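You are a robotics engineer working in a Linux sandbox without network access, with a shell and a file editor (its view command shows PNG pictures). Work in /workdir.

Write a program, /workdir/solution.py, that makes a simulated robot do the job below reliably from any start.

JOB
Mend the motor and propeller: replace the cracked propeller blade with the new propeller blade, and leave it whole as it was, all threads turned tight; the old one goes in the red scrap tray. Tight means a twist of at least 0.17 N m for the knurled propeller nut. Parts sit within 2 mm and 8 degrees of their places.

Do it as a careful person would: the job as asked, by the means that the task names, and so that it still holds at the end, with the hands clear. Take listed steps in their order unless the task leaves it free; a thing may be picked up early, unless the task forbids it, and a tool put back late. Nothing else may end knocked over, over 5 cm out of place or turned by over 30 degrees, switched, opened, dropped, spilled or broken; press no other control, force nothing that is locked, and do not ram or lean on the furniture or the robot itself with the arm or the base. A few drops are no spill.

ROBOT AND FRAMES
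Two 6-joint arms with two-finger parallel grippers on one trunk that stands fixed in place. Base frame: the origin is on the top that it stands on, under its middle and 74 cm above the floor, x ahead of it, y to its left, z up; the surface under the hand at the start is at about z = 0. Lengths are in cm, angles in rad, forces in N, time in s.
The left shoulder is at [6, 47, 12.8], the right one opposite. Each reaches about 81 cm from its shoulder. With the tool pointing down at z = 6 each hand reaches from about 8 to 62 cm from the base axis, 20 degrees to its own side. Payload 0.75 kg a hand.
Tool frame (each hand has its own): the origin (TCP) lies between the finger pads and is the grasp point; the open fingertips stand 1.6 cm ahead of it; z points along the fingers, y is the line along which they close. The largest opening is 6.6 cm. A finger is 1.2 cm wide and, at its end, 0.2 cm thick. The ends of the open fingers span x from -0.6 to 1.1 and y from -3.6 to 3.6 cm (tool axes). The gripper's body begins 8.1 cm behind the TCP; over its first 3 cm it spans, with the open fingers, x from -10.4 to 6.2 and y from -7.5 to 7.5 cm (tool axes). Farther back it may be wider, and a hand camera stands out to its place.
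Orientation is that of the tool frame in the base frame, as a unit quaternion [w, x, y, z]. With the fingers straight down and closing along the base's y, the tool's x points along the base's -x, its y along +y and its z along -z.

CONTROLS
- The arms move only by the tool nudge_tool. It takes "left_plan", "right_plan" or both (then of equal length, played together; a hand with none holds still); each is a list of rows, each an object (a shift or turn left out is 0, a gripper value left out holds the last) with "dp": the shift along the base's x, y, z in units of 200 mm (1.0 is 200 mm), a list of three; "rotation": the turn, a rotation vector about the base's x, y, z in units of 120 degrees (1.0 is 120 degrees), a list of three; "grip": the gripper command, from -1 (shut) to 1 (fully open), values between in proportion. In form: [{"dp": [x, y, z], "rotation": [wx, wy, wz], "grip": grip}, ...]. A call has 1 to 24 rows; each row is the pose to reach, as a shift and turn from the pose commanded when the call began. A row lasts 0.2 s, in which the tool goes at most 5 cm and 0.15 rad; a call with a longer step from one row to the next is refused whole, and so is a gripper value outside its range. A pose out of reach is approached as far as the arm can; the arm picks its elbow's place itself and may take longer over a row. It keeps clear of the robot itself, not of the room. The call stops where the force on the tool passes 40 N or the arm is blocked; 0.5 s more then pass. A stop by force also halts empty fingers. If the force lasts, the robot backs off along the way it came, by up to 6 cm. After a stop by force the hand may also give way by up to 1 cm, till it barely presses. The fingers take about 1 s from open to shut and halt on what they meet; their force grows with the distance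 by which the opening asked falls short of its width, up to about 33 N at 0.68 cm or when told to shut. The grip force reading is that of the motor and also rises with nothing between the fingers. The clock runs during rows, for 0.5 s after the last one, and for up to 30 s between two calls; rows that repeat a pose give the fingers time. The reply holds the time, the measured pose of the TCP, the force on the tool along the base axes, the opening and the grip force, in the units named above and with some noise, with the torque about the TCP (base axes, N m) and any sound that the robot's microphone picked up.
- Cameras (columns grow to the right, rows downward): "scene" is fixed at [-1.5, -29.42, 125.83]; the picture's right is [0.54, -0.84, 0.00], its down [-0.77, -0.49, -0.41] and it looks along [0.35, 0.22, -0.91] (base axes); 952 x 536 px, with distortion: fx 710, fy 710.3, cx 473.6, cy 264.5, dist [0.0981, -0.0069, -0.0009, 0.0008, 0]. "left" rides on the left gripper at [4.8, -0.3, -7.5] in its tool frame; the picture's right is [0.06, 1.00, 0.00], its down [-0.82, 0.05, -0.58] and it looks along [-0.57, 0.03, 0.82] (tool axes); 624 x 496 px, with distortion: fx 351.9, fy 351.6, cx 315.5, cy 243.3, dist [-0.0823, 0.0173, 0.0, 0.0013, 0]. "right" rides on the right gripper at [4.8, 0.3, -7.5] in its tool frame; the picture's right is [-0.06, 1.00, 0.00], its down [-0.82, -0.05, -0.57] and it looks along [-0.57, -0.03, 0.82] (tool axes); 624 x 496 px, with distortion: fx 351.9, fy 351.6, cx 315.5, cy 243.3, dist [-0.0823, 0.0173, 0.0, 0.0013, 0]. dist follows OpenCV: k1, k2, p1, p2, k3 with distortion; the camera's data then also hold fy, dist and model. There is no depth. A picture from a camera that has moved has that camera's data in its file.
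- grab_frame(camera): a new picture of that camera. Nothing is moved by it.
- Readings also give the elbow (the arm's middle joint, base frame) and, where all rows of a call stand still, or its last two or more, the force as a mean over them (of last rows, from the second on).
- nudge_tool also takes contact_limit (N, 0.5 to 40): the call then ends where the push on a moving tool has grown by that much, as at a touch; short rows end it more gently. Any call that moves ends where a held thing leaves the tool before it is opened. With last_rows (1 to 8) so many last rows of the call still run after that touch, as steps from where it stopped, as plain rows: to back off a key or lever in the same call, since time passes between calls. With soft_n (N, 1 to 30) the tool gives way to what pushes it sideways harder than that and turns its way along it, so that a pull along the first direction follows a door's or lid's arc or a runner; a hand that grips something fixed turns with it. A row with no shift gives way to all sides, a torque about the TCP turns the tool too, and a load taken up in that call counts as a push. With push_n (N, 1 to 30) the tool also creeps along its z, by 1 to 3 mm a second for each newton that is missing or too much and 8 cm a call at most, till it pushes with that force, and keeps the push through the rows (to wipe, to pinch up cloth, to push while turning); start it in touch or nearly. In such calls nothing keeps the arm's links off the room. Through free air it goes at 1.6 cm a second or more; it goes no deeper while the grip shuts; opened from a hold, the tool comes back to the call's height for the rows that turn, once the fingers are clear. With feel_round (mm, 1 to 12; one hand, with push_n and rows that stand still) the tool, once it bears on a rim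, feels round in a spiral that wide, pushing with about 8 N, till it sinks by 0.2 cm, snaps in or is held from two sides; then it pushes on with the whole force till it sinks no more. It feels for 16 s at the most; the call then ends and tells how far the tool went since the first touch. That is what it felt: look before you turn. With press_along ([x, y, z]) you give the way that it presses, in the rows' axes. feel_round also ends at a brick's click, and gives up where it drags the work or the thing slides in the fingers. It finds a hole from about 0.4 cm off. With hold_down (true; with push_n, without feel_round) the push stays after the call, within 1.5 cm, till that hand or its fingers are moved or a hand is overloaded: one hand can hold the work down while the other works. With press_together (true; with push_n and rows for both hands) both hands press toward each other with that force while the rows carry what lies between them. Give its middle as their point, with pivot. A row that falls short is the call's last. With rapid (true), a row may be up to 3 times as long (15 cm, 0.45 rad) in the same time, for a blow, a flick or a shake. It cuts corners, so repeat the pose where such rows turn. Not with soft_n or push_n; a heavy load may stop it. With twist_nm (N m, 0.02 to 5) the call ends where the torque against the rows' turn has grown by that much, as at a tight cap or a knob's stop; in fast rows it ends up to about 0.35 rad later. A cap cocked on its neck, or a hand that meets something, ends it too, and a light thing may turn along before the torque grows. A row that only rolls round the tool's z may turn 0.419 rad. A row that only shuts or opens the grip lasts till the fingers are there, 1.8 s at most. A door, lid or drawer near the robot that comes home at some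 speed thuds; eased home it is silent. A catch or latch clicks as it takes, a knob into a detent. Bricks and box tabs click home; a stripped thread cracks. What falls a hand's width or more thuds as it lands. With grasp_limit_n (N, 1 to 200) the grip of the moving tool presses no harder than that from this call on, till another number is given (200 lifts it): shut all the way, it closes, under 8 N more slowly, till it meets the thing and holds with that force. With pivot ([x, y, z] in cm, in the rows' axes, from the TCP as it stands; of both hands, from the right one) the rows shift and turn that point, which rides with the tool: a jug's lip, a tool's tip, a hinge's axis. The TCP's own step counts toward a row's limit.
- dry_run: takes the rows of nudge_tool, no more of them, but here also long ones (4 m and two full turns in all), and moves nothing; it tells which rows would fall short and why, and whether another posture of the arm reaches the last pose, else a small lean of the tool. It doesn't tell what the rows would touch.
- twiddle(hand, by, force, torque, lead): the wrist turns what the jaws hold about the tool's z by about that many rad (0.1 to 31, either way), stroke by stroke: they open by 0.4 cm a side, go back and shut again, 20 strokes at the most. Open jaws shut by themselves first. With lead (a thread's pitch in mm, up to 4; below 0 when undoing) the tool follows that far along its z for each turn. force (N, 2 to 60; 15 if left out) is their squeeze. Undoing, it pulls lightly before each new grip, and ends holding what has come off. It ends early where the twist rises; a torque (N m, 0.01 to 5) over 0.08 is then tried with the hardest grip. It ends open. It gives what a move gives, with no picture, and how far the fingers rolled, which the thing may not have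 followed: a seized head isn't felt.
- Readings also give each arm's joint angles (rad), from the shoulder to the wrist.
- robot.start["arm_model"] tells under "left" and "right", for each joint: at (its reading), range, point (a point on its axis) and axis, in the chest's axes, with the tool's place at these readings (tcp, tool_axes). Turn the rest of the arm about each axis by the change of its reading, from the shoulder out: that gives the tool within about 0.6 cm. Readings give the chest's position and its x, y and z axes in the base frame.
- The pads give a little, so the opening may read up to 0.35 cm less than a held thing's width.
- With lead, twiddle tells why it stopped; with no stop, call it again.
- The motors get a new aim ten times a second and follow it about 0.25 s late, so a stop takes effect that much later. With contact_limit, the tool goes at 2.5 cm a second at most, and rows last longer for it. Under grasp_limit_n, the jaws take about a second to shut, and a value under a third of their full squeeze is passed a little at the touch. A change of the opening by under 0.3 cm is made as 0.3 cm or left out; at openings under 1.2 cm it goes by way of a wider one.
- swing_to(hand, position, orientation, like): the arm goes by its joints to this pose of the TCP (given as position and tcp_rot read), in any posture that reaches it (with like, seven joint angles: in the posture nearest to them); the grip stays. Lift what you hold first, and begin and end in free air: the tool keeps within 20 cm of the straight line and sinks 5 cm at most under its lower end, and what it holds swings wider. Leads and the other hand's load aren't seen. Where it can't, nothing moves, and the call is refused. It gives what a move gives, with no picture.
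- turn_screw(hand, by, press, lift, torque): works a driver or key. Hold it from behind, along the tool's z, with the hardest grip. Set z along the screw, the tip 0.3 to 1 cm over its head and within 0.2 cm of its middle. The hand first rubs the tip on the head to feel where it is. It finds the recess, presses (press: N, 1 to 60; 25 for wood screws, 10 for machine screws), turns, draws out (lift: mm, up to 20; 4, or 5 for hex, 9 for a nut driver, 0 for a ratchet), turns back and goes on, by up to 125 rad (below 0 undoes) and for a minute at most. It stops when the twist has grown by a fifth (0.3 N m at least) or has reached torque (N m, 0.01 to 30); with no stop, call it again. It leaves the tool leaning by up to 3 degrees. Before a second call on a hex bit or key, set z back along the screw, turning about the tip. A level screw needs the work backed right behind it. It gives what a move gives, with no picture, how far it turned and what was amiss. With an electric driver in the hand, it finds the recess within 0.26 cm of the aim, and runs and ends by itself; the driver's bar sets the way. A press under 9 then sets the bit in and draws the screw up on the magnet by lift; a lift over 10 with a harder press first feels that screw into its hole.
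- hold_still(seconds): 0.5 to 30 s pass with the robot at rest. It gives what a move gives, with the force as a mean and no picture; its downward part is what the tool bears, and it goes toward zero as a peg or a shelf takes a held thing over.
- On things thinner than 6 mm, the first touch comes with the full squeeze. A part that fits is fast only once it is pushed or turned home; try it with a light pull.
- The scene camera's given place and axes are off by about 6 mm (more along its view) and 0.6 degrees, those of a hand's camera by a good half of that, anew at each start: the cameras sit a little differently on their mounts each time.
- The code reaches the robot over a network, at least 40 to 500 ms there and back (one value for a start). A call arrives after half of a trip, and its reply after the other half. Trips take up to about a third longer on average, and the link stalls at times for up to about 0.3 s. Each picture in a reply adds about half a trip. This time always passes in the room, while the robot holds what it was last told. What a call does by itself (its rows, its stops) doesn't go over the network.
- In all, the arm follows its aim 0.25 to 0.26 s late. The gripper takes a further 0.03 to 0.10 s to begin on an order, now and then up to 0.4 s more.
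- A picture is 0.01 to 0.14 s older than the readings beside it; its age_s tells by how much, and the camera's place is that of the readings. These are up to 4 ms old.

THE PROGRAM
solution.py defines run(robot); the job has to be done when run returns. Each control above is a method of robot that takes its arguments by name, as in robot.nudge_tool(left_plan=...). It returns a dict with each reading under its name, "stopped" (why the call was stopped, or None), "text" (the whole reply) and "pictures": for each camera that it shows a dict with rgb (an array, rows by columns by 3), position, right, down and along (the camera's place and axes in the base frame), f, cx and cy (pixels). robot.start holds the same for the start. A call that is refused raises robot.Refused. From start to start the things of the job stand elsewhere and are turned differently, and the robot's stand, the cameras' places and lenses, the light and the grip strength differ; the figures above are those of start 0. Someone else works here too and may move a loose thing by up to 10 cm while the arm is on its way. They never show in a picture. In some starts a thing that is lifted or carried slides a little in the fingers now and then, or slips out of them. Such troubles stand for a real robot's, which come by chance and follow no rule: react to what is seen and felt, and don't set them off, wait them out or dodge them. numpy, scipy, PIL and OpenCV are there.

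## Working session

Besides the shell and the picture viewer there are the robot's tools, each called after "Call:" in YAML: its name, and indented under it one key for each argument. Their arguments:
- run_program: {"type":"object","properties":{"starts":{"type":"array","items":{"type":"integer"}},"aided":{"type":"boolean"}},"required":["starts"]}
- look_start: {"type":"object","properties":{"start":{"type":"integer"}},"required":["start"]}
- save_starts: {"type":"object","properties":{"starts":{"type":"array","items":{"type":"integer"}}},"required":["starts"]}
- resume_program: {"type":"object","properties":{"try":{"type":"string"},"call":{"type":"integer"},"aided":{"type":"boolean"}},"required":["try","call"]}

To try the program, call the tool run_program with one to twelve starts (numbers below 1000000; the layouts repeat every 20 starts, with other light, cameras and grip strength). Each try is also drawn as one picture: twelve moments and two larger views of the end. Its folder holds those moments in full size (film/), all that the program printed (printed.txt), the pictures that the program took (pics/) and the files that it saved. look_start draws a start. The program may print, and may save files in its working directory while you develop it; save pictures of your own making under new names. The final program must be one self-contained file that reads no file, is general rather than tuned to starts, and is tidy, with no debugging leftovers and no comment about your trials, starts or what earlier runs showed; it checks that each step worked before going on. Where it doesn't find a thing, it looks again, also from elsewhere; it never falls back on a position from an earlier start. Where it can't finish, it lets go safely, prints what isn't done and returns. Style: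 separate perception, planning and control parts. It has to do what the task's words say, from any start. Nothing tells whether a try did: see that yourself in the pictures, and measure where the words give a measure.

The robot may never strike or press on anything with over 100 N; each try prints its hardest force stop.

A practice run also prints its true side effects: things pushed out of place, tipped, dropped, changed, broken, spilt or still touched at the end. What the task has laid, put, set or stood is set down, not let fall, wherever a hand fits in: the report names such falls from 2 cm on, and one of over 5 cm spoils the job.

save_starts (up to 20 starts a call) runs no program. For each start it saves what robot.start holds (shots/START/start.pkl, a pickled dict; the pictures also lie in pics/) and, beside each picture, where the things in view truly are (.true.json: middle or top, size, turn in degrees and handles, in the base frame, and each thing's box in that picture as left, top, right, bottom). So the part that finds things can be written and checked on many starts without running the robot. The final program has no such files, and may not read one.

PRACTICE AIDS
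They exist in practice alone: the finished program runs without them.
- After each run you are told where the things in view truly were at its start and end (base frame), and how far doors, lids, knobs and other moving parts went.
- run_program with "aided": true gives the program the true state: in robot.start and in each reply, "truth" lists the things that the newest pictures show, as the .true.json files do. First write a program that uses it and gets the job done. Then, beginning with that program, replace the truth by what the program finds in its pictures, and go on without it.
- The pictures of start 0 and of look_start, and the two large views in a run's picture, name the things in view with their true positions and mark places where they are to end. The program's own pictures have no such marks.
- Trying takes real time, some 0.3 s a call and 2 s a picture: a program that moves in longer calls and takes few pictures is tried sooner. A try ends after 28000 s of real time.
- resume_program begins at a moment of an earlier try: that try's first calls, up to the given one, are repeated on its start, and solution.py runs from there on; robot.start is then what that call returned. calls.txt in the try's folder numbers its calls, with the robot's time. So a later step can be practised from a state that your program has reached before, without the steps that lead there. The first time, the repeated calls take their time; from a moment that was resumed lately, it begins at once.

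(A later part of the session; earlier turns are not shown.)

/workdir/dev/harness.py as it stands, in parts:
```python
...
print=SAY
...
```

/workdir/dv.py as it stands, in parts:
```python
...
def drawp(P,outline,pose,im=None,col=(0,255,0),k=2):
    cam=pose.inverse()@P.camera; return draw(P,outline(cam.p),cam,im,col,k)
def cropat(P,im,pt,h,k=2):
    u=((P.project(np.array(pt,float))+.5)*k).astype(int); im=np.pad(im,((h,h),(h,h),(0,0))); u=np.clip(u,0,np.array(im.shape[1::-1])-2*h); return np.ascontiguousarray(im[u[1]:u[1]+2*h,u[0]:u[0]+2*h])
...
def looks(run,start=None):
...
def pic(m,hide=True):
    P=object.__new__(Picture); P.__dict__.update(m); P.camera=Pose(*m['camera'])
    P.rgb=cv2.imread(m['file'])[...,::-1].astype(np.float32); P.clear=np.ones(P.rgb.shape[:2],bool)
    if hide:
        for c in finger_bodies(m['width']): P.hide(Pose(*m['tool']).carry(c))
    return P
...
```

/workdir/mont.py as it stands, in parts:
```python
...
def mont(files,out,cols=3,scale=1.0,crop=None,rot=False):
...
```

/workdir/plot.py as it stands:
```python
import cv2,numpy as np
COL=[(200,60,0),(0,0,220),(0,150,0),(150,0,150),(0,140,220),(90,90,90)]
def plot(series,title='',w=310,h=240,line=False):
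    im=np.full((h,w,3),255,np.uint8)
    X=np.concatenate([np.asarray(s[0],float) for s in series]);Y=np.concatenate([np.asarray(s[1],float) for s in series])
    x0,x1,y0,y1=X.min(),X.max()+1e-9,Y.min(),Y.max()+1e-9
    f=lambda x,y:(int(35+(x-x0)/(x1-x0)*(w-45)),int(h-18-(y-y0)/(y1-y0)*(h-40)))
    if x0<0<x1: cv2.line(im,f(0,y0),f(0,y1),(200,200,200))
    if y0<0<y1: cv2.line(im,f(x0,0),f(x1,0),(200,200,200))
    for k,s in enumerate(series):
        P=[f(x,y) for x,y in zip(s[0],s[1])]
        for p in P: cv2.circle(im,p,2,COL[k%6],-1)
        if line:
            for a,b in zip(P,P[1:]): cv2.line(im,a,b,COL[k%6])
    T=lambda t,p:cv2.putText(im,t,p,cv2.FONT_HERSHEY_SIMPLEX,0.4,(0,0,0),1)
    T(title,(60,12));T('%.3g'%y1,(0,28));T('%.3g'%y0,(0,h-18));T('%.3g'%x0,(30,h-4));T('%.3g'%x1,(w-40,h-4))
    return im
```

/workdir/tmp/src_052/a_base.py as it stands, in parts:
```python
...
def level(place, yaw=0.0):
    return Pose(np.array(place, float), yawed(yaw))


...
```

Call:
run_program:
  starts: [40,51,59,67,100,101,102,103,104,105,106,107]
  aided: true

```text
start 40: the program ran to its end; ended at 1140 s after 747 calls; force stops 0; side effects: none; picture: runs/052_start40/film.png
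truly, at the start (base frame, cm): black cross mount middle [33.0, -1.5, 4.8], turned -90.0 degrees; red motor bell middle [33.0, -1.5, 8.8], turned -90.0 degrees; silver drive collar middle [33.0, -1.5, 8.2], turned -90.0 degrees; grey propeller hub middle [33.0, -1.5, 9.2], turned 180.0 degrees; propeller blade middle [41.5, 16.4, 1.5], turned -90.0 degrees; propeller blade middle [36.1, -6.8, 9.3], turned -60.0 degrees; propeller blade middle [36.1, 3.8, 9.3], turned 60.0 degrees; blue hub plate middle [33.0, -1.5, 10.1], turned -90.0 degrees; white spinner back plate middle [33.0, -1.5, 10.9], turned -90.0 degrees; orange spinner middle [33.0, -1.5, 13.3], turned -90.0 degrees; cracked propeller blade middle [26.9, -1.5, 9.3], turned -180.0 degrees; red scrap tray top [45.5, -20.5, 1.6], turned 90.0 degrees; motor stand middle [33.0, -1.5, 3.0], turned -90.0 degrees; red scrap tray middle [45.5, -20.5, 2.3], turned -90.0 degrees; motor building board middle [37.0, -1.5, 0.6], turned -90.0 degrees; motor leaflet middle [66.6, 1.0, 13.3], turned -89.0 degrees
truly, at the end (base frame, cm): black cross mount middle [32.9, -1.3, 4.8], turned -90.0 degrees; copper wound stator middle [32.9, -1.3, 5.6], turned -162.0 degrees; red motor bell middle [32.9, -1.3, 8.8], turned -86.0 degrees; silver drive collar middle [32.9, -1.3, 8.2], turned -88.0 degrees; grey propeller hub middle [32.9, -1.3, 9.2], turned -176.0 degrees; propeller blade middle [26.8, -1.5, 9.3], turned -178.0 degrees; propeller blade middle [36.2, -6.4, 9.3], turned -57.0 degrees; propeller blade middle [35.5, 4.3, 9.3], turned 66.0 degrees; blue hub plate middle [32.9, -1.2, 10.1], turned -88.0 degrees; white spinner back plate middle [32.9, -1.2, 10.9], turned -88.0 degrees; knurled propeller nut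 middle [32.9, -1.3, 12.5], turned 109.0 degrees; orange spinner middle [32.9, -1.3, 13.3], turned -75.0 degrees; cracked propeller blade middle [45.0, -21.0, 1.9], turned 97.0 degrees; red scrap tray top [45.9, -20.3, 1.6], turned 90.0 degrees; red scrap tray middle [45.9, -20.3, 2.3], turned -90.0 degrees; motor stand middle [32.9, -1.3, 3.0], turned -90.0 degrees
END #747 t1140 p73

start 51: the program ran to its end; ended at 1125 s after 734 calls; force stops 0; side effects: none; picture: runs/052_start51/film.png
truly, at the start (base frame, cm): black cross mount middle [33.0, -6.5, 4.8], turned -90.0 degrees; red motor bell middle [33.0, -6.5, 8.8], turned -90.0 degrees; silver drive collar middle [33.0, -6.5, 8.2], turned -90.0 degrees; grey propeller hub middle [33.0, -6.5, 9.2], turned -180.0 degrees; propeller blade middle [41.5, 11.4, 1.5], turned -90.0 degrees; propeller blade middle [36.1, -11.8, 9.3], turned -60.0 degrees; propeller blade middle [36.1, -1.2, 9.3], turned 60.0 degrees; blue hub plate middle [33.0, -6.5, 10.1], turned -90.0 degrees; white spinner back plate middle [33.0, -6.5, 10.9], turned -90.0 degrees; orange spinner middle [33.0, -6.5, 13.3], turned -90.0 degrees; cracked propeller blade middle [26.9, -6.5, 9.3], turned -180.0 degrees; red scrap tray top [45.5, -25.5, 1.6], turned 90.0 degrees; motor stand middle [33.0, -6.5, 3.0], turned -90.0 degrees; motor building board middle [37.0, -6.5, 0.6], turned -90.0 degrees; red scrap tray middle [45.5, -25.5, 2.3], turned -90.0 degrees; motor leaflet middle [66.6, -6.7, 13.3], turned -91.0 degrees
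truly, at the end (base frame, cm): black cross mount middle [32.9, -6.3, 4.8], turned -90.0 degrees; copper wound stator middle [32.9, -6.3, 5.6], turned -58.0 degrees; red motor bell middle [32.9, -6.2, 8.8], turned -88.0 degrees; silver drive collar middle [32.9, -6.2, 8.2], turned -91.0 degrees; grey propeller hub middle [32.9, -6.2, 9.2], turned 179.0 degrees; propeller blade middle [26.7, -6.2, 9.3], turned -179.0 degrees; propeller blade middle [36.0, -11.4, 9.3], turned -59.0 degrees; propeller blade middle [35.9, -0.9, 9.3], turned 60.0 degrees; blue hub plate middle [32.9, -6.2, 10.1], turned -86.0 degrees; white spinner back plate middle [32.9, -6.2, 10.9], turned -87.0 degrees; knurled propeller nut middle [32.9, -6.2, 12.5], turned 114.0 degrees; orange spinner middle [32.9, -6.2, 13.3], turned -88.0 degrees; cracked propeller blade middle [45.2, -25.9, 1.9], turned 96.0 degrees; red scrap tray top [45.7, -25.3, 1.6], turned 90.0 degrees; red scrap tray middle [45.7, -25.3, 2.3], turned -90.0 degrees; blue club t-shirt middle [30.1, -53.2, 5.3], its own corners (two of the hem, then the upper outer ends) [[42.1, -51.1, 5.5], [41.7, -57.6, 5.0], [33.0, -60.2, 5.1], [33.5, -46.0, 5.3]], the middle of its top edge [42.6, -53.2, 4.9], 27% lying open
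END #734 t1124 p72

start 59: the program ran to its end; ended at 1058 s after 773 calls; force stops 0; side effects: none; picture: runs/052_start59/film.png
truly, at the start (base frame, cm): black cross mount middle [33.0, -1.5, 4.8], turned -90.0 degrees; red motor bell middle [33.0, -1.5, 8.8], turned -90.0 degrees; silver drive collar middle [33.0, -1.5, 8.2], turned -90.0 degrees; grey propeller hub middle [33.0, -1.5, 9.2], turned -180.0 degrees; propeller blade middle [41.5, 16.4, 1.5], turned -90.0 degrees; propeller blade middle [36.1, -6.8, 9.3], turned -60.0 degrees; propeller blade middle [36.1, 3.8, 9.3], turned 60.0 degrees; white spinner back plate middle [33.0, -1.5, 10.9], turned -90.0 degrees; orange spinner middle [33.0, -1.5, 13.3], turned -90.0 degrees; cracked propeller blade middle [26.9, -1.5, 9.3], turned -180.0 degrees; red scrap tray top [45.5, -20.5, 1.6], turned 90.0 degrees; motor stand middle [33.0, -1.5, 3.0], turned -90.0 degrees; red scrap tray middle [45.5, -20.5, 2.3], turned -90.0 degrees; motor building board middle [37.0, -1.5, 0.6], turned -90.0 degrees; motor leaflet middle [66.0, -7.0, 13.3], turned -92.0 degrees; blue club t-shirt middle [30.1, -48.2, 5.3], its own corners (two of the hem, then the upper outer ends) [[42.1, -46.1, 5.5], [41.7, -52.6, 5.0], [33.0, -55.2, 5.1], [33.5, -41.0, 5.3]], the middle of its top edge [42.6, -48.2, 4.9], 27% lying open
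truly, at the end (base frame, cm): black cross mount middle [32.9, -1.2, 4.8], turned -90.0 degrees; copper wound stator middle [32.9, -1.2, 5.6], turned -175.0 degrees; red motor bell middle [32.9, -1.1, 8.8], turned -88.0 degrees; silver drive collar middle [32.9, -1.1, 8.2], turned -88.0 degrees; grey propeller hub middle [32.9, -1.1, 9.2], turned -179.0 degrees; propeller blade middle [26.8, -1.4, 9.3], turned -177.0 degrees; propeller blade middle [36.2, -6.3, 9.3], turned -57.0 degrees; propeller blade middle [35.9, 4.3, 9.3], turned 61.0 degrees; blue hub plate middle [32.9, -1.1, 10.1], turned -90.0 degrees; white spinner back plate middle [32.9, -1.1, 10.9], turned -90.0 degrees; knurled propeller nut middle [32.9, -1.1, 12.5], turned 108.0 degrees; orange spinner middle [32.9, -1.1, 13.3], turned -86.0 degrees; cracked propeller blade middle [44.6, -20.1, 1.9], turned 95.0 degrees; red scrap tray top [45.4, -20.3, 1.6], turned 90.0 degrees; red scrap tray middle [45.4, -20.3, 2.3], turned -90.0 degrees; blue club t-shirt middle [30.1, -48.2, 5.3], its own corners (two of the hem, then the upper outer ends) [[42.1, -46.1, 5.5], [41.7, -52.6, 5.0], [33.0, -55.2, 5.1], [33.5, -41.0, 5.3]], the middle of its top edge [42.6, -48.2, 4.9], 27% lying open
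  STOP 224 stopped in row 3 (right hand): the held thing left the tool; the commanded pose 
Trying again: a part has slipped out of the fingers.
   lost washer [ -1.68 -25.56   3.68] 0.0 # 224
Trying again: a part has slipped out of the fingers.
   lost cracked blade [ 12.3  -24.4    5.26] 0.0 # 322
  STOP 323 stopped in row 1 (right hand): the held thing left the tool; the commanded pose 
END #773 t1058 p78

start 67: the program ran to its end; ended at 1146 s after 714 calls; force stops 0; side effects: none; picture: runs/052_start67/film.png
truly, at the start (base frame, cm): black cross mount middle [33.0, -1.5, 4.8], turned -90.0 degrees; red motor bell middle [33.0, -1.5, 8.8], turned -90.0 degrees; silver drive collar middle [33.0, -1.5, 8.2], turned -90.0 degrees; grey propeller hub middle [33.0, -1.5, 9.2], turned 180.0 degrees; propeller blade middle [41.5, 16.4, 1.5], turned -90.0 degrees; propeller blade middle [36.1, -6.8, 9.3], turned -60.0 degrees; propeller blade middle [36.1, 3.8, 9.3], turned 60.0 degrees; white spinner back plate middle [33.0, -1.5, 10.9], turned -90.0 degrees; orange spinner middle [33.0, -1.5, 13.3], turned -90.0 degrees; cracked propeller blade middle [26.9, -1.5, 9.3], turned 180.0 degrees; red scrap tray top [36.8, -14.8, 1.6], turned -176.0 degrees; motor stand middle [33.0, -1.5, 3.0], turned -90.0 degrees; motor building board middle [37.0, -1.5, 0.6], turned -90.0 degrees; red scrap tray middle [36.8, -14.8, 2.3], turned 4.0 degrees; motor leaflet middle [66.2, -1.7, 13.3], turned -90.0 degrees; blue club t-shirt middle [30.0, -48.2, 5.3], its own corners (two of the hem, then the upper outer ends) [[42.1, -46.1, 5.5], [41.7, -52.6, 5.0], [33.0, -55.3, 5.1], [33.5, -41.0, 5.3]], the middle of its top edge [42.6, -48.2, 4.9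], 27% lying open
truly, at the end (base frame, cm): black cross mount middle [32.9, -1.3, 4.8], turned -90.0 degrees; copper wound stator middle [32.9, -1.3, 5.6], turned -89.0 degrees; red motor bell middle [32.9, -1.2, 8.8], turned -92.0 degrees; silver drive collar middle [32.9, -1.2, 8.2], turned -91.0 degrees; grey propeller hub middle [32.9, -1.2, 9.2], turned 179.0 degrees; propeller blade middle [26.8, -1.2, 9.3], turned 180.0 degrees; propeller blade middle [36.0, -6.5, 9.3], turned -59.0 degrees; propeller blade middle [36.0, 4.1, 9.3], turned 61.0 degrees; blue hub plate middle [32.8, -1.2, 10.1], turned -90.0 degrees; white spinner back plate middle [32.8, -1.2, 10.9], turned -90.0 degrees; knurled propeller nut middle [32.9, -1.2, 12.5], turned 104.0 degrees; orange spinner middle [32.9, -1.2, 13.3], turned -91.0 degrees; cracked propeller blade middle [36.4, -15.4, 1.9], turned -174.0 degrees; red scrap tray top [36.7, -14.2, 1.6], turned -176.0 degrees; red scrap tray middle [36.7, -14.2, 2.3], turned 4.0 degrees; motor stand middle [32.9, -1.3, 3.0], turned -90.0 degrees
END #714 t1146 p68

start 100: the program ran to its end; ended at 971 s after 752 calls; force stops 0; side effects: none; picture: runs/052_start100/film.png
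truly, at the start (base frame, cm): black cross mount middle [33.0, -1.5, 4.8], turned -90.0 degrees; red motor bell middle [33.0, -1.5, 8.8], turned -90.0 degrees; silver drive collar middle [33.0, -1.5, 8.2], turned -90.0 degrees; grey propeller hub middle [33.0, -1.5, 9.2], turned -180.0 degrees; propeller blade middle [41.5, 16.4, 1.5], turned -90.0 degrees; propeller blade middle [36.1, -6.8, 9.3], turned -60.0 degrees; propeller blade middle [36.1, 3.8, 9.3], turned 60.0 degrees; white spinner back plate middle [33.0, -1.5, 10.9], turned -90.0 degrees; orange spinner middle [33.0, -1.5, 13.3], turned -90.0 degrees; cracked propeller blade middle [26.9, -1.5, 9.3], turned -180.0 degrees; red scrap tray top [45.5, -20.5, 1.6], turned 90.0 degrees; motor stand middle [33.0, -1.5, 3.0], turned -90.0 degrees; motor building board middle [37.0, -1.5, 0.6], turned -90.0 degrees; red scrap tray middle [45.5, -20.5, 2.3], turned -90.0 degrees; motor leaflet middle [66.6, 1.0, 13.3], turned -89.0 degrees; blue club t-shirt middle [30.1, -48.2, 5.3], its own corners (two of the hem, then the upper outer ends) [[42.1, -46.1, 5.5], [41.7, -52.6, 5.0], [33.0, -55.2, 5.1], [33.5, -41.0, 5.3]], the middle of its top edge [42.6, -48.2, 4.9], 27% lying open
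truly, at the end (base frame, cm): black cross mount middle [32.9, -1.4, 4.8], turned -90.0 degrees; copper wound stator middle [32.9, -1.4, 5.6], turned -145.0 degrees; red motor bell middle [32.9, -1.3, 8.8], turned -88.0 degrees; silver drive collar middle [32.9, -1.3, 8.2], turned -88.0 degrees; grey propeller hub middle [32.9, -1.3, 9.2], turned -180.0 degrees; propeller blade middle [26.8, -1.5, 9.3], turned -178.0 degrees; propeller blade middle [36.1, -6.5, 9.3], turned -58.0 degrees; propeller blade middle [36.0, 4.0, 9.3], turned 59.0 degrees; blue hub plate middle [32.9, -1.3, 10.1], turned -88.0 degrees; white spinner back plate middle [32.9, -1.3, 10.9], turned -88.0 degrees; knurled propeller nut middle [32.9, -1.3, 12.5], turned 114.0 degrees; orange spinner middle [32.9, -1.3, 13.3], turned -88.0 degrees; cracked propeller blade middle [44.8, -21.0, 1.9], turned 96.0 degrees; red scrap tray top [45.6, -20.4, 1.6], turned 90.0 degrees; red scrap tray middle [45.6, -20.4, 2.3], turned -90.0 degrees; blue club t-shirt middle [30.1, -48.2, 5.3], its own corners (two of the hem, then the upper outer ends) [[42.1, -46.1, 5.5], [41.7, -52.6, 5.0], [33.0, -55.2, 5.1], [33.5, -41.0, 5.3]], the middle of its top edge [42.6, -48.2, 4.9], 27% lying open
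END #752 t971 p75

start 101: the program ran to its end; ended at 888 s after 745 calls; force stops 0; side effects: none; picture: runs/052_start101/film.png
truly, at the start (base frame, cm): black cross mount middle [33.0, -6.5, 4.8], turned -90.0 degrees; red motor bell middle [33.0, -6.5, 8.8], turned -90.0 degrees; silver drive collar middle [33.0, -6.5, 8.2], turned -90.0 degrees; grey propeller hub middle [33.0, -6.5, 9.2], turned 180.0 degrees; propeller blade middle [41.5, 11.4, 1.5], turned -90.0 degrees; propeller blade middle [36.1, -11.8, 9.3], turned -60.0 degrees; propeller blade middle [36.1, -1.2, 9.3], turned 60.0 degrees; blue hub plate middle [33.0, -6.5, 10.1], turned -90.0 degrees; white spinner back plate middle [33.0, -6.5, 10.9], turned -90.0 degrees; orange spinner middle [33.0, -6.5, 13.3], turned -90.0 degrees; cracked propeller blade middle [26.9, -6.5, 9.3], turned 180.0 degrees; red scrap tray top [35.6, -18.9, 1.6], turned -174.0 degrees; red scrap tray middle [35.6, -18.9, 2.3], turned 6.0 degrees; motor stand middle [33.0, -6.5, 3.0], turned -90.0 degrees; motor building board middle [37.0, -6.5, 0.6], turned -90.0 degrees; blue club t-shirt middle [30.0, -53.2, 5.3], its own corners (two of the hem, then the upper outer ends) [[42.1, -51.1, 5.5], [41.7, -57.6, 5.0], [33.0, -60.3, 5.1], [33.5, -46.0, 5.3]], the middle of its top edge [42.6, -53.2, 4.9], 27% lying open
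truly, at the end (base frame, cm): black cross mount middle [32.8, -6.2, 4.8], turned -90.0 degrees; copper wound stator middle [32.8, -6.1, 5.6], turned -91.0 degrees; red motor bell middle [32.8, -6.1, 8.8], turned -87.0 degrees; silver drive collar middle [32.8, -6.1, 8.2], turned -86.0 degrees; grey propeller hub middle [32.7, -6.0, 9.2], turned 179.0 degrees; propeller blade middle [26.6, -6.1, 9.3], turned -179.0 degrees; propeller blade middle [35.8, -11.3, 9.3], turned -59.0 degrees; propeller blade middle [35.7, -0.7, 9.3], turned 61.0 degrees; blue hub plate middle [32.7, -6.0, 10.1], turned -85.0 degrees; white spinner back plate middle [32.7, -6.0, 10.9], turned -86.0 degrees; knurled propeller nut middle [32.8, -6.1, 12.5], turned 111.0 degrees; orange spinner middle [32.8, -6.1, 13.3], turned -86.0 degrees; cracked propeller blade middle [35.5, -19.4, 1.9], turned 12.0 degrees; red scrap tray top [35.5, -18.7, 1.6], turned -174.0 degrees; red scrap tray middle [35.5, -18.7, 2.3], turned 6.0 degrees; motor stand middle [32.8, -6.2, 3.0], turned -90.0 degrees
END #745 t888 p73

start 102: the program ran to its end; ended at 883 s after 674 calls; force stops 0; side effects: none; picture: runs/052_start102/film.png
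truly, at the start (base frame, cm): black cross mount middle [33.0, -1.5, 4.8], turned -90.0 degrees; red motor bell middle [33.0, -1.5, 8.8], turned -90.0 degrees; silver drive collar middle [33.0, -1.5, 8.2], turned -90.0 degrees; grey propeller hub middle [33.0, -1.5, 9.2], turned 180.0 degrees; propeller blade middle [41.5, 16.4, 1.5], turned -90.0 degrees; propeller blade middle [36.1, -6.8, 9.3], turned -60.0 degrees; propeller blade middle [36.1, 3.8, 9.3], turned 60.0 degrees; blue hub plate middle [33.0, -1.5, 10.1], turned -90.0 degrees; white spinner back plate middle [33.0, -1.5, 10.9], turned -90.0 degrees; orange spinner middle [33.0, -1.5, 13.3], turned -90.0 degrees; cracked propeller blade middle [26.9, -1.5, 9.3], turned -180.0 degrees; red scrap tray top [45.5, -20.5, 1.6], turned 90.0 degrees; motor stand middle [33.0, -1.5, 3.0], turned -90.0 degrees; red scrap tray middle [45.5, -20.5, 2.3], turned -90.0 degrees; motor building board middle [37.0, -1.5, 0.6], turned -90.0 degrees; motor leaflet middle [66.5, 1.6, 13.3], turned -89.0 degrees
truly, at the end (base frame, cm): black cross mount middle [32.8, -1.3, 4.8], turned -90.0 degrees; copper wound stator middle [32.8, -1.4, 5.6], turned -168.0 degrees; red motor bell middle [32.8, -1.3, 8.8], turned -91.0 degrees; silver drive collar middle [32.7, -1.3, 8.2], turned -91.0 degrees; grey propeller hub middle [32.7, -1.3, 9.2], turned -179.0 degrees; propeller blade middle [26.6, -1.6, 9.3], turned -177.0 degrees; propeller blade middle [35.8, -6.6, 9.3], turned -60.0 degrees; propeller blade middle [35.8, 4.0, 9.3], turned 60.0 degrees; blue hub plate middle [32.8, -1.3, 10.1], turned -91.0 degrees; white spinner back plate middle [32.8, -1.3, 10.9], turned -75.0 degrees; knurled propeller nut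 middle [32.8, -1.3, 12.5], turned 103.0 degrees; orange spinner middle [32.8, -1.3, 13.3], turned -91.0 degrees; cracked propeller blade middle [44.8, -21.0, 1.9], turned 97.0 degrees; red scrap tray top [45.4, -20.4, 1.6], turned 90.0 degrees; red scrap tray middle [45.4, -20.4, 2.3], turned -90.0 degrees; blue club t-shirt middle [30.0, -48.2, 5.3], its own corners (two of the hem, then the upper outer ends) [[42.1, -46.1, 5.5], [41.7, -52.6, 5.0], [33.0, -55.3, 5.1], [33.5, -41.0, 5.3]], the middle of its top edge [42.6, -48.2, 4.9], 27% lying open
END #674 t883 p68

start 103: the program ran to its end; ended at 916 s after 716 calls; force stops 0; side effects: none; picture: runs/052_start103/film.png
truly, at the start (base frame, cm): black cross mount middle [33.0, -6.5, 4.8], turned -90.0 degrees; red motor bell middle [33.0, -6.5, 8.8], turned -90.0 degrees; silver drive collar middle [33.0, -6.5, 8.2], turned -90.0 degrees; grey propeller hub middle [33.0, -6.5, 9.2], turned 180.0 degrees; propeller blade middle [41.5, 11.4, 1.5], turned -90.0 degrees; propeller blade middle [36.1, -11.8, 9.3], turned -60.0 degrees; propeller blade middle [36.1, -1.2, 9.3], turned 60.0 degrees; blue hub plate middle [33.0, -6.5, 10.1], turned -90.0 degrees; white spinner back plate middle [33.0, -6.5, 10.9], turned -90.0 degrees; orange spinner middle [33.0, -6.5, 13.3], turned -90.0 degrees; cracked propeller blade middle [26.9, -6.5, 9.3], turned -180.0 degrees; red scrap tray top [45.5, -25.5, 1.6], turned 90.0 degrees; red scrap tray middle [45.5, -25.5, 2.3], turned -90.0 degrees; motor stand middle [33.0, -6.5, 3.0], turned -90.0 degrees; motor building board middle [37.0, -6.5, 0.6], turned -90.0 degrees; blue club t-shirt middle [30.0, -53.2, 5.3], its own corners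 (two of the hem, then the upper outer ends) [[42.1, -51.1, 5.5], [41.7, -57.6, 5.0], [33.0, -60.3, 5.1], [33.5, -46.0, 5.3]], the middle of its top edge [42.6, -53.2, 4.9], 27% lying open
truly, at the end (base frame, cm): black cross mount middle [32.9, -6.4, 4.8], turned -90.0 degrees; copper wound stator middle [32.9, -6.4, 5.6], turned -76.0 degrees; red motor bell middle [32.9, -6.3, 8.8], turned -87.0 degrees; silver drive collar middle [32.9, -6.3, 8.2], turned -89.0 degrees; grey propeller hub middle [32.9, -6.3, 9.2], turned -180.0 degrees; propeller blade middle [26.8, -6.4, 9.3], turned -178.0 degrees; propeller blade middle [36.0, -11.5, 9.3], turned -59.0 degrees; propeller blade middle [35.8, -0.9, 9.3], turned 62.0 degrees; blue hub plate middle [33.0, -6.3, 10.1], turned -87.0 degrees; white spinner back plate middle [33.0, -6.3, 10.9], turned -89.0 degrees; knurled propeller nut middle [32.9, -6.3, 12.5], turned 110.0 degrees; orange spinner middle [32.9, -6.3, 13.3], turned -88.0 degrees; cracked propeller blade middle [44.9, -26.0, 1.9], turned 95.0 degrees; red scrap tray top [45.6, -25.4, 1.6], turned 90.0 degrees; red scrap tray middle [45.6, -25.4, 2.3], turned -90.0 degrees; blue club t-shirt middle [30.0, -53.2, 5.3], its own corners (two of the hem, then the upper outer ends) [[42.1, -51.1, 5.5], [41.7, -57.6, 5.0], [33.0, -60.3, 5.1], [33.5, -46.0, 5.3]], the middle of its top edge [42.6, -53.2, 4.9], 27% lying open
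END #716 t916 p68

start 104: the program ran to its end; ended at 1111 s after 712 calls; force stops 0; side effects: none; picture: runs/052_start104/film.png
truly, at the start (base frame, cm): black cross mount middle [33.0, -1.5, 4.8], turned -90.0 degrees; red motor bell middle [33.0, -1.5, 8.8], turned -90.0 degrees; silver drive collar middle [33.0, -1.5, 8.2], turned -90.0 degrees; grey propeller hub middle [33.0, -1.5, 9.2], turned 180.0 degrees; propeller blade middle [41.5, 16.4, 1.5], turned -90.0 degrees; propeller blade middle [36.1, -6.8, 9.3], turned -60.0 degrees; propeller blade middle [36.1, 3.8, 9.3], turned 60.0 degrees; blue hub plate middle [33.0, -1.5, 10.1], turned -90.0 degrees; white spinner back plate middle [33.0, -1.5, 10.9], turned -90.0 degrees; orange spinner middle [33.0, -1.5, 13.3], turned -90.0 degrees; cracked propeller blade middle [26.9, -1.5, 9.3], turned 180.0 degrees; red scrap tray top [35.5, -15.7, 1.6], turned 18.0 degrees; red scrap tray middle [35.5, -15.7, 2.3], turned -162.0 degrees; motor stand middle [33.0, -1.5, 3.0], turned -90.0 degrees; motor building board middle [37.0, -1.5, 0.6], turned -90.0 degrees; motor leaflet middle [66.0, -5.2, 13.3], turned -90.0 degrees
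truly, at the end (base frame, cm): black cross mount middle [32.9, -1.5, 4.8], turned -90.0 degrees; copper wound stator middle [33.0, -1.4, 5.6], turned -72.0 degrees; red motor bell middle [33.0, -1.4, 8.8], turned -85.0 degrees; silver drive collar middle [33.0, -1.4, 8.2], turned -85.0 degrees; grey propeller hub middle [33.0, -1.4, 9.2], turned -175.0 degrees; propeller blade middle [26.8, -1.7, 9.3], turned -177.0 degrees; propeller blade middle [36.3, -6.5, 9.3], turned -57.0 degrees; propeller blade middle [35.4, 4.2, 9.3], turned 66.0 degrees; blue hub plate middle [33.0, -1.4, 10.1], turned -82.0 degrees; white spinner back plate middle [33.0, -1.4, 10.9], turned -83.0 degrees; knurled propeller nut middle [33.0, -1.4, 12.5], turned 110.0 degrees; orange spinner middle [33.0, -1.4, 13.3], turned -86.0 degrees; cracked propeller blade middle [34.5, -16.4, 1.9], turned 26.0 degrees; red scrap tray top [35.4, -15.3, 1.6], turned 18.0 degrees; red scrap tray middle [35.4, -15.3, 2.3], turned -162.0 degrees; blue club t-shirt middle [30.0, -48.2, 5.3], its own corners (two of the hem, then the upper outer ends) [[42.1, -46.1, 5.5], [41.7, -52.6, 5.0], [33.0, -55.3, 5.1], [33.5, -41.0, 5.3]], the middle of its top edge [42.6, -48.2, 4.9], 27% lying open
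END #712 t1111 p68

start 105: the program ran to its end; ended at 926 s after 680 calls; force stops 0; side effects: none; picture: runs/052_start105/film.png
truly, at the start (base frame, cm): black cross mount middle [33.0, -1.5, 4.8], turned -90.0 degrees; red motor bell middle [33.0, -1.5, 8.8], turned -90.0 degrees; silver drive collar middle [33.0, -1.5, 8.2], turned -90.0 degrees; grey propeller hub middle [33.0, -1.5, 9.2], turned -180.0 degrees; propeller blade middle [41.5, 16.4, 1.5], turned -90.0 degrees; propeller blade middle [36.1, -6.8, 9.3], turned -60.0 degrees; propeller blade middle [36.1, 3.8, 9.3], turned 60.0 degrees; blue hub plate middle [33.0, -1.5, 10.1], turned -90.0 degrees; white spinner back plate middle [33.0, -1.5, 10.9], turned -90.0 degrees; orange spinner middle [33.0, -1.5, 13.3], turned -90.0 degrees; cracked propeller blade middle [26.9, -1.5, 9.3], turned 180.0 degrees; red scrap tray top [45.8, -6.3, 1.6], turned -91.0 degrees; motor stand middle [33.0, -1.5, 3.0], turned -90.0 degrees; motor building board middle [37.0, -1.5, 0.6], turned -90.0 degrees; red scrap tray middle [45.8, -6.3, 2.3], turned 89.0 degrees; motor leaflet middle [66.2, -0.1, 13.3], turned -90.0 degrees
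truly, at the end (base frame, cm): black cross mount middle [32.9, -1.3, 4.8], turned -90.0 degrees; copper wound stator middle [32.9, -1.2, 5.6], turned -89.0 degrees; red motor bell middle [32.9, -1.2, 8.8], turned -87.0 degrees; silver drive collar middle [32.8, -1.2, 8.2], turned -89.0 degrees; grey propeller hub middle [32.8, -1.2, 9.2], turned 180.0 degrees; propeller blade middle [26.7, -1.1, 9.3], turned 180.0 degrees; propeller blade middle [35.7, -6.6, 9.3], turned -62.0 degrees; propeller blade middle [35.8, 4.2, 9.3], turned 62.0 degrees; blue hub plate middle [32.8, -1.2, 10.1], turned -98.0 degrees; white spinner back plate middle [32.8, -1.2, 10.9], turned -98.0 degrees; knurled propeller nut middle [32.9, -1.2, 12.5], turned 111.0 degrees; orange spinner middle [32.9, -1.2, 13.3], turned -88.0 degrees; cracked propeller blade middle [45.0, -6.7, 1.9], turned 89.0 degrees; red scrap tray top [45.5, -6.2, 1.6], turned -91.0 degrees; blue club t-shirt middle [30.1, -48.2, 5.3], its own corners (two of the hem, then the upper outer ends) [[42.1, -46.1, 5.5], [41.7, -52.6, 5.0], [33.0, -55.2, 5.1], [33.5, -41.0, 5.3]], the middle of its top edge [42.6, -48.2, 4.9], 27% lying open; motor stand middle [32.9, -1.3, 3.0], turned -90.0 degrees
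END #680 t926 p70

start 106: the program ran to its end; ended at 982 s after 746 calls; force stops 0; side effects: none; picture: runs/052_start106/film.png
truly, at the start (base frame, cm): black cross mount middle [33.0, -1.5, 4.8], turned -90.0 degrees; red motor bell middle [33.0, -1.5, 8.8], turned -90.0 degrees; silver drive collar middle [33.0, -1.5, 8.2], turned -90.0 degrees; grey propeller hub middle [33.0, -1.5, 9.2], turned -180.0 degrees; propeller blade middle [41.5, 16.4, 1.5], turned -90.0 degrees; propeller blade middle [36.1, -6.8, 9.3], turned -60.0 degrees; propeller blade middle [36.1, 3.8, 9.3], turned 60.0 degrees; blue hub plate middle [33.0, -1.5, 10.1], turned -90.0 degrees; white spinner back plate middle [33.0, -1.5, 10.9], turned -90.0 degrees; orange spinner middle [33.0, -1.5, 13.3], turned -90.0 degrees; cracked propeller blade middle [26.9, -1.5, 9.3], turned -180.0 degrees; red scrap tray top [45.5, -20.5, 1.6], turned 90.0 degrees; motor stand middle [33.0, -1.5, 3.0], turned -90.0 degrees; red scrap tray middle [45.5, -20.5, 2.3], turned -90.0 degrees; motor building board middle [37.0, -1.5, 0.6], turned -90.0 degrees; blue club t-shirt middle [30.1, -48.2, 5.3], its own corners (two of the hem, then the upper outer ends) [[42.1, -46.1, 5.5], [41.7, -52.6, 5.0], [33.0, -55.2, 5.1], [33.5, -41.0, 5.3]], the middle of its top edge [42.6, -48.2, 4.9], 27% lying open
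truly, at the end (base frame, cm): black cross mount middle [32.9, -1.3, 4.8], turned -90.0 degrees; copper wound stator middle [32.9, -1.3, 5.6], turned -75.0 degrees; red motor bell middle [32.9, -1.2, 8.8], turned -88.0 degrees; silver drive collar middle [32.9, -1.2, 8.2], turned -88.0 degrees; grey propeller hub middle [32.9, -1.2, 9.2], turned -179.0 degrees; propeller blade middle [26.8, -1.4, 9.3], turned -177.0 degrees; propeller blade middle [36.1, -6.4, 9.3], turned -58.0 degrees; propeller blade middle [35.7, 4.2, 9.3], turned 62.0 degrees; blue hub plate middle [32.9, -1.2, 10.1], turned -86.0 degrees; white spinner back plate middle [32.9, -1.2, 10.9], turned -89.0 degrees; knurled propeller nut middle [32.9, -1.2, 12.5], turned 113.0 degrees; orange spinner middle [32.9, -1.2, 13.3], turned -86.0 degrees; cracked propeller blade middle [44.3, -21.1, 1.9], turned 95.0 degrees; red scrap tray top [45.1, -20.5, 1.6], turned 88.0 degrees; red scrap tray middle [45.1, -20.5, 2.3], turned -92.0 degrees; motor stand middle [32.9, -1.3, 3.0], turned -90.0 degrees
END #746 t982 p70

start 107: the program ran to its end; ended at 868 s after 683 calls; force stops 0; side effects: none; picture: runs/052_start107/film.png
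truly, at the start (base frame, cm): black cross mount middle [33.0, -1.5, 4.8], turned -90.0 degrees; red motor bell middle [33.0, -1.5, 8.8], turned -90.0 degrees; silver drive collar middle [33.0, -1.5, 8.2], turned -90.0 degrees; grey propeller hub middle [33.0, -1.5, 9.2], turned -180.0 degrees; propeller blade middle [41.5, 16.4, 1.5], turned -90.0 degrees; propeller blade middle [36.1, -6.8, 9.3], turned -60.0 degrees; propeller blade middle [36.1, 3.8, 9.3], turned 60.0 degrees; blue hub plate middle [33.0, -1.5, 10.1], turned -90.0 degrees; white spinner back plate middle [33.0, -1.5, 10.9], turned -90.0 degrees; orange spinner middle [33.0, -1.5, 13.3], turned -90.0 degrees; cracked propeller blade middle [26.9, -1.5, 9.3], turned 180.0 degrees; red scrap tray top [36.8, -14.8, 1.6], turned -176.0 degrees; red scrap tray middle [36.8, -14.8, 2.3], turned 4.0 degrees; motor stand middle [33.0, -1.5, 3.0], turned -90.0 degrees; motor building board middle [37.0, -1.5, 0.6], turned -90.0 degrees; blue club t-shirt middle [30.1, -48.2, 5.3], its own corners (two of the hem, then the upper outer ends) [[42.1, -46.1, 5.5], [41.7, -52.6, 5.0], [33.0, -55.2, 5.1], [33.5, -41.0, 5.3]], the middle of its top edge [42.6, -48.2, 4.9], 27% lying open
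truly, at the end (base frame, cm): black cross mount middle [32.9, -1.3, 4.8], turned -90.0 degrees; copper wound stator middle [32.9, -1.3, 5.6], turned -18.0 degrees; red motor bell middle [32.9, -1.2, 8.8], turned -88.0 degrees; silver drive collar middle [32.9, -1.3, 8.2], turned -89.0 degrees; grey propeller hub middle [32.9, -1.2, 9.2], turned -180.0 degrees; propeller blade middle [26.8, -1.3, 9.3], turned -180.0 degrees; propeller blade middle [35.8, -6.6, 9.3], turned -62.0 degrees; propeller blade middle [35.8, 4.2, 9.3], turned 62.0 degrees; blue hub plate middle [32.9, -1.2, 10.1], turned -90.0 degrees; white spinner back plate middle [32.9, -1.2, 10.9], turned -90.0 degrees; knurled propeller nut middle [32.9, -1.2, 12.5], turned 107.0 degrees; orange spinner middle [32.9, -1.2, 13.3], turned -95.0 degrees; cracked propeller blade middle [36.3, -15.7, 1.9], turned -176.0 degrees; red scrap tray top [36.7, -14.7, 1.6], turned -176.0 degrees; red scrap tray middle [36.7, -14.7, 2.3], turned 4.0 degrees; motor stand middle [32.9, -1.4, 3.0], turned -90.0 degrees
END #683 t868 p71
```

```bash
cd /workdir && cat > an36.py <<'E'
exec(open('/workdir/dv.py').read())
import re
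run=sys.argv[1]
for st in sys.argv[2:]:
    A=looks(run,st); L=open(f'runs/{run}_start{st}/log.txt').read()
    steps=[(int(n),int(k)) for k,n in re.findall(r'\[(\d+)\] .* #(\d+)',L)]
    o=''
    for n,m in A.items():
        T={t['name']:t for t in (m['truth'] or [])}
        k=max(k for c,k in steps if c<=n)
        if 'copper wound stator' in T:
            s=T['copper wound stator']; b=T.get('red motor bell',{})
            o+=f" [{k}]{n}:{s['yaw']:.0f}/{b.get('yaw',999):.0f}"
    print(st,o)
print(s)
E
python3 an36.py 052 40 59 107 101; grep -h -i "stator" shots/0/*.true.json shots/0/pics/*.true.json 2>/dev/null | head -3; ls shots/0 shots/0/pics
```

```text
40  [4]102:-88/29 [4]105:-88/29 [5]112:-88/29 [5]120:-88/29 [6]133:-88/29 [6]203:-88/30 [7]214:-88/30 [7]226:-88/30 [8]238:-88/30 [8]247:-88/30 [9]259:-88/30 [9]268:-88/30 [17]550:-88/33 [17]555:-88/33 [18]562:-88/33 [18]564:-88/33 [18]579:-89/33 [20]671:-89/33 [21]687:-162/-89 [21]689:-162/-89 [21]691:-162/-89 [21]693:-162/-89 [21]696:-162/-89 [21]715:-162/-89 [22]746:-162/-86
59  [4]105:-85/28 [4]110:-85/28 [5]118:-85/30 [5]128:-84/30 [6]143:-84/30 [6]207:-84/32 [7]218:-84/32 [8]229:-84/32 [8]231:-84/32 [8]244:-84/32 [9]254:-84/32 [9]263:-84/32 [17]546:-83/31 [17]550:-83/31 [18]556:-83/31 [18]558:-83/31 [18]562:-83/31 [18]576:-83/31 [20]678:-83/32 [20]694:-175/-86 [20]696:-175/-86 [20]704:-175/-74 [20]706:-175/-74 [20]715:-175/-83 [20]717:-175/-83 [21]724:-175/-89 [21]726:-175/-89 [21]728:-175/-89 [21]730:-175/-89 [21]744:-175/-89 [22]772:-175/-88
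107  [4]93:-18/30 [4]96:-18/30 [5]103:-18/31 [5]110:-18/31 [6]122:-18/31 [6]182:-17/32 [7]192:-17/32 [7]201:-17/32 [8]212:-17/32 [8]221:-17/32 [9]231:-17/32 [9]240:-17/32 [17]502:-17/33 [17]505:-17/33 [18]512:-17/34 [18]514:-17/34 [18]532:-17/34 [20]612:-17/34 [21]620:-18/-86 [21]622:-18/-86 [21]624:-18/-86 [21]626:-18/-86 [21]630:-18/-86 [21]642:-18/-86 [21]653:-18/-87 [22]682:-18/-88
101  [4]112:-87/27 [4]116:-87/27 [5]122:-87/27 [5]129:-86/27 [6]141:-86/27 [6]207:-87/27 [7]218:-87/27 [7]227:-87/27 [8]241:-87/27 [8]251:-87/27 [9]262:-87/27 [9]274:-87/27 [17]551:-87/26 [17]554:-87/26 [18]562:-87/27 [18]564:-87/27 [18]583:-87/27 [20]665:-86/29 [20]674:-91/-83 [20]676:-91/-83 [20]687:-91/-78 [20]689:-91/-78 [21]697:-91/-87 [21]699:-91/-87 [21]701:-91/-87 [21]718:-91/-87 [22]744:-91/-87
{'name': 'copper wound stator', 'centre': [32.8, -6.1, 5.6], 'size': [3.4, 3.4, 2.6], 'yaw': -91.0, 'tilt': 0, 'foot_top_z': [4.3, 6.9]}
shots/0:
pics
start.pkl

shots/0/pics:
000_left.json
000_left.png
000_left.true.json
000_right.json
000_right.png
000_right.true.json
000_scene.json
000_scene.png
000_scene.true.json
```

```bash
cd /workdir && cat > an37.py <<'E'
exec(open('/workdir/dv.py').read())
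ims=[]
for run,st in (('052',40),('052',107),('052',59)):
    A=looks(run,st); ns=[n for n,m in A.items() if m['side']=='left' and m['tool'][0][2]<12]
    for n in (ns[1],ns[3]):
        m=A[n]; P=pic(m); P.rgb=255*(P.rgb/255)**.6; print(n,m['jump'],m['agreeing'],m['tool'][0])
        im=drawp(P,bell_outline,level([0,0,0]),None,k=2)
        ims.append(cropat(P,im,[0,0,6],280)[::-1,::-1].copy())
mont(ims,'tmp/m.png',3)
E
python3 an37.py; for d in runs/052_*; do echo $d $(grep -c UNSET $d/log.txt) $(grep -E "jump|spot|share|ANCH|STOP.*force" $d/log.txt | cut -c1-70 | sed 's/  */ /g' | tr '\n' ';' | cut -c1-420); done
```

```text
17 [-0.   -0.02 -0.01] [0. 0.] [ 8.51 22.28  4.37]
102 [ 0.19  0.   -0.27] [0.39 0.   1.   0.97 1.  ] [-3.28  6.47  8.16]
17 [-0.    0.02  0.02] [0. 0.] [ 8.62 22.07  4.44]
93 [ 0.06  0.09 -0.13] [0.44 0.   1.   0.97 1.  ] [-3.47  6.45  8.31]
19 [0.03 0.01 0.01] [0.92 0.  ] [ 8.61 22.35  4.23]
105 [-0.09 -0.02 -0.05] [0.41 0.   0.97 0.94 1.  ] [-3.73  6.38  8.32]
runs/052_start100 4 3 jump [-0.15 -1.08 -0.28] [1. 0.3 0.91]; 6 jump [-1.16 0.57 -0.29] [0.98 0.18 0.94]; spot new blade 0.58 [ 8.57 23.14 2.07]; spot new blade 0.37 [ 9.6 23.27 2.07]; spot new blade 0.53 [ 8.85 23.02 2.07]; spot new blade 0.4 [ 8.64 23.33 2.07]; spot new blade 0.55 [ 8.89 22.83 2.07]; spot new blade 0.42 [ 9.36 23.57 2.07]; 53 jump [-0.22 -0.23 -0.49] [0.63 0. ]; spot new blade 0.72 [-10.28 8.18 2.07]; 131 jump [ 0.44
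runs/052_start101 2 3 jump [0.16 0.95 0.1 ] [1. 0.34 0.89]; 6 jump [ 0.19 -1.72 -0.09] [1. 0.26 0.89]; spot new blade 0.73 [-10.8 7.73 2.07]; 369 jump [-0.54 0.19 -0.17] [0.98 0.86];
runs/052_start102 4 6 jump [-0.2 -0.84 -0.01] [1. 0.29 0.91]; spot new blade 0.72 [-10.84 7.22 2.07]; share is_yellow 0.7;
runs/052_start103 1 3 jump [-0.6 -0.6 -0.29] [1. 0.44 0.96]; 6 jump [ 0.39 -1.37 -0.03] [1. 0.3 0.9]; spot new blade 0.69 [-10.77 7.81 2.07]; share is_yellow 0.72; spot nut 0.71 [ -7.45 -18.66 1.2 ];
runs/052_start104 3 3 jump [0.64 0.54 0.26] [0.95 0.4 0.89]; 6 jump [-0.23 -0.44 -0.11] [0.99 0.27 1. ]; 51 jump [ 0.37 0.06 -0.34] [0.62 0. ]; 358 jump [-0.56 0.17 -0.27] [1. 0.84];
runs/052_start105 0 3 jump [ 0.05 0.66 -0.04] [1. 0.36 0.94]; 6 jump [-1.15 -1.01 0.18] [0.91 0.4 0.86]; spot new blade 0.6 [ 8.87 22.88 2.07]; spot new blade 0.73 [-10.81 7.46 2.07]; 78 jump [-0.34 0.3 -0.33] [0.97 0.4 0.81]; spot nut 0.74 [ -7.31 -18.32 1.2 ];
runs/052_start106 5 3 jump [ 0.64 -0.72 -0.16] [1. 0.35 0.95]; 6 jump [ 0.84 -1.63 -0. ] [0.99 0.28 0.96]; 69 jump [ 0.79 0.01 -0.17] [0.96 0.46 0.9 ]; 105 jump [-0.41 0.46 0.14] [0.65 0.91];
runs/052_start107 1 3 jump [-1.64 0.86 -0.07] [1. 0.35 1. ]; 6 jump [ 0.48 -2.09 0.25] [1. 0.31 0.95]; 317 jump [0.32 0.29 0.3 ] [0.93 0. ]; 332 jump [-0.39 -0.03 -0.41] [0.93 0.87]; share is_yellow 0.77; spot spinner 0.49 [ -6.28 -22.79 1.2 ];
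runs/052_start40 2 3 jump [-0.42 -0.87 -0.3 ] [1. 0.27 0.9 ]; 6 jump [-1.33 0.44 -0.19] [1. 0.22 0.97]; 52 jump [-0.52 -0.27 -0.42] [0.65 0. ]; 360 jump [-0.5 0.13 -0.26] [0.66 0.82]; share is_yellow 0.78; spot spinner 0.1 [ -6.22 -24.21 1.2 ];
runs/052_start51 3 3 jump [0.71 0.93 0.18] [0.99 0.33 0.98]; share <lambda> 0.68; share is_yellow 0.79;
runs/052_start59 1 3 jump [-0.15 0.8 0.23] [0.96 0.38 0.87]; 6 jump [0.63 0.4 0. ] [0.97 0.28 1. ]; 84 jump [ 1.11 -0.03 -0.41] [0.97 0.46 0.89]; 229 jump [-0.59 0.58 0.12] [0.48 0. ]; spot cracked blade 0.71 [ 12.25 -24. 2.07]; share is_yellow 0.74;
runs/052_start67 2 3 jump [-1.28 0.65 -0.1 ] [0.97 0.25 0.95]; 6 jump [ 0.85 -1.8 0.29] [0.94 0.42 0.81]; spot new blade 0.72 [-9.65 8.87 2.07];
```

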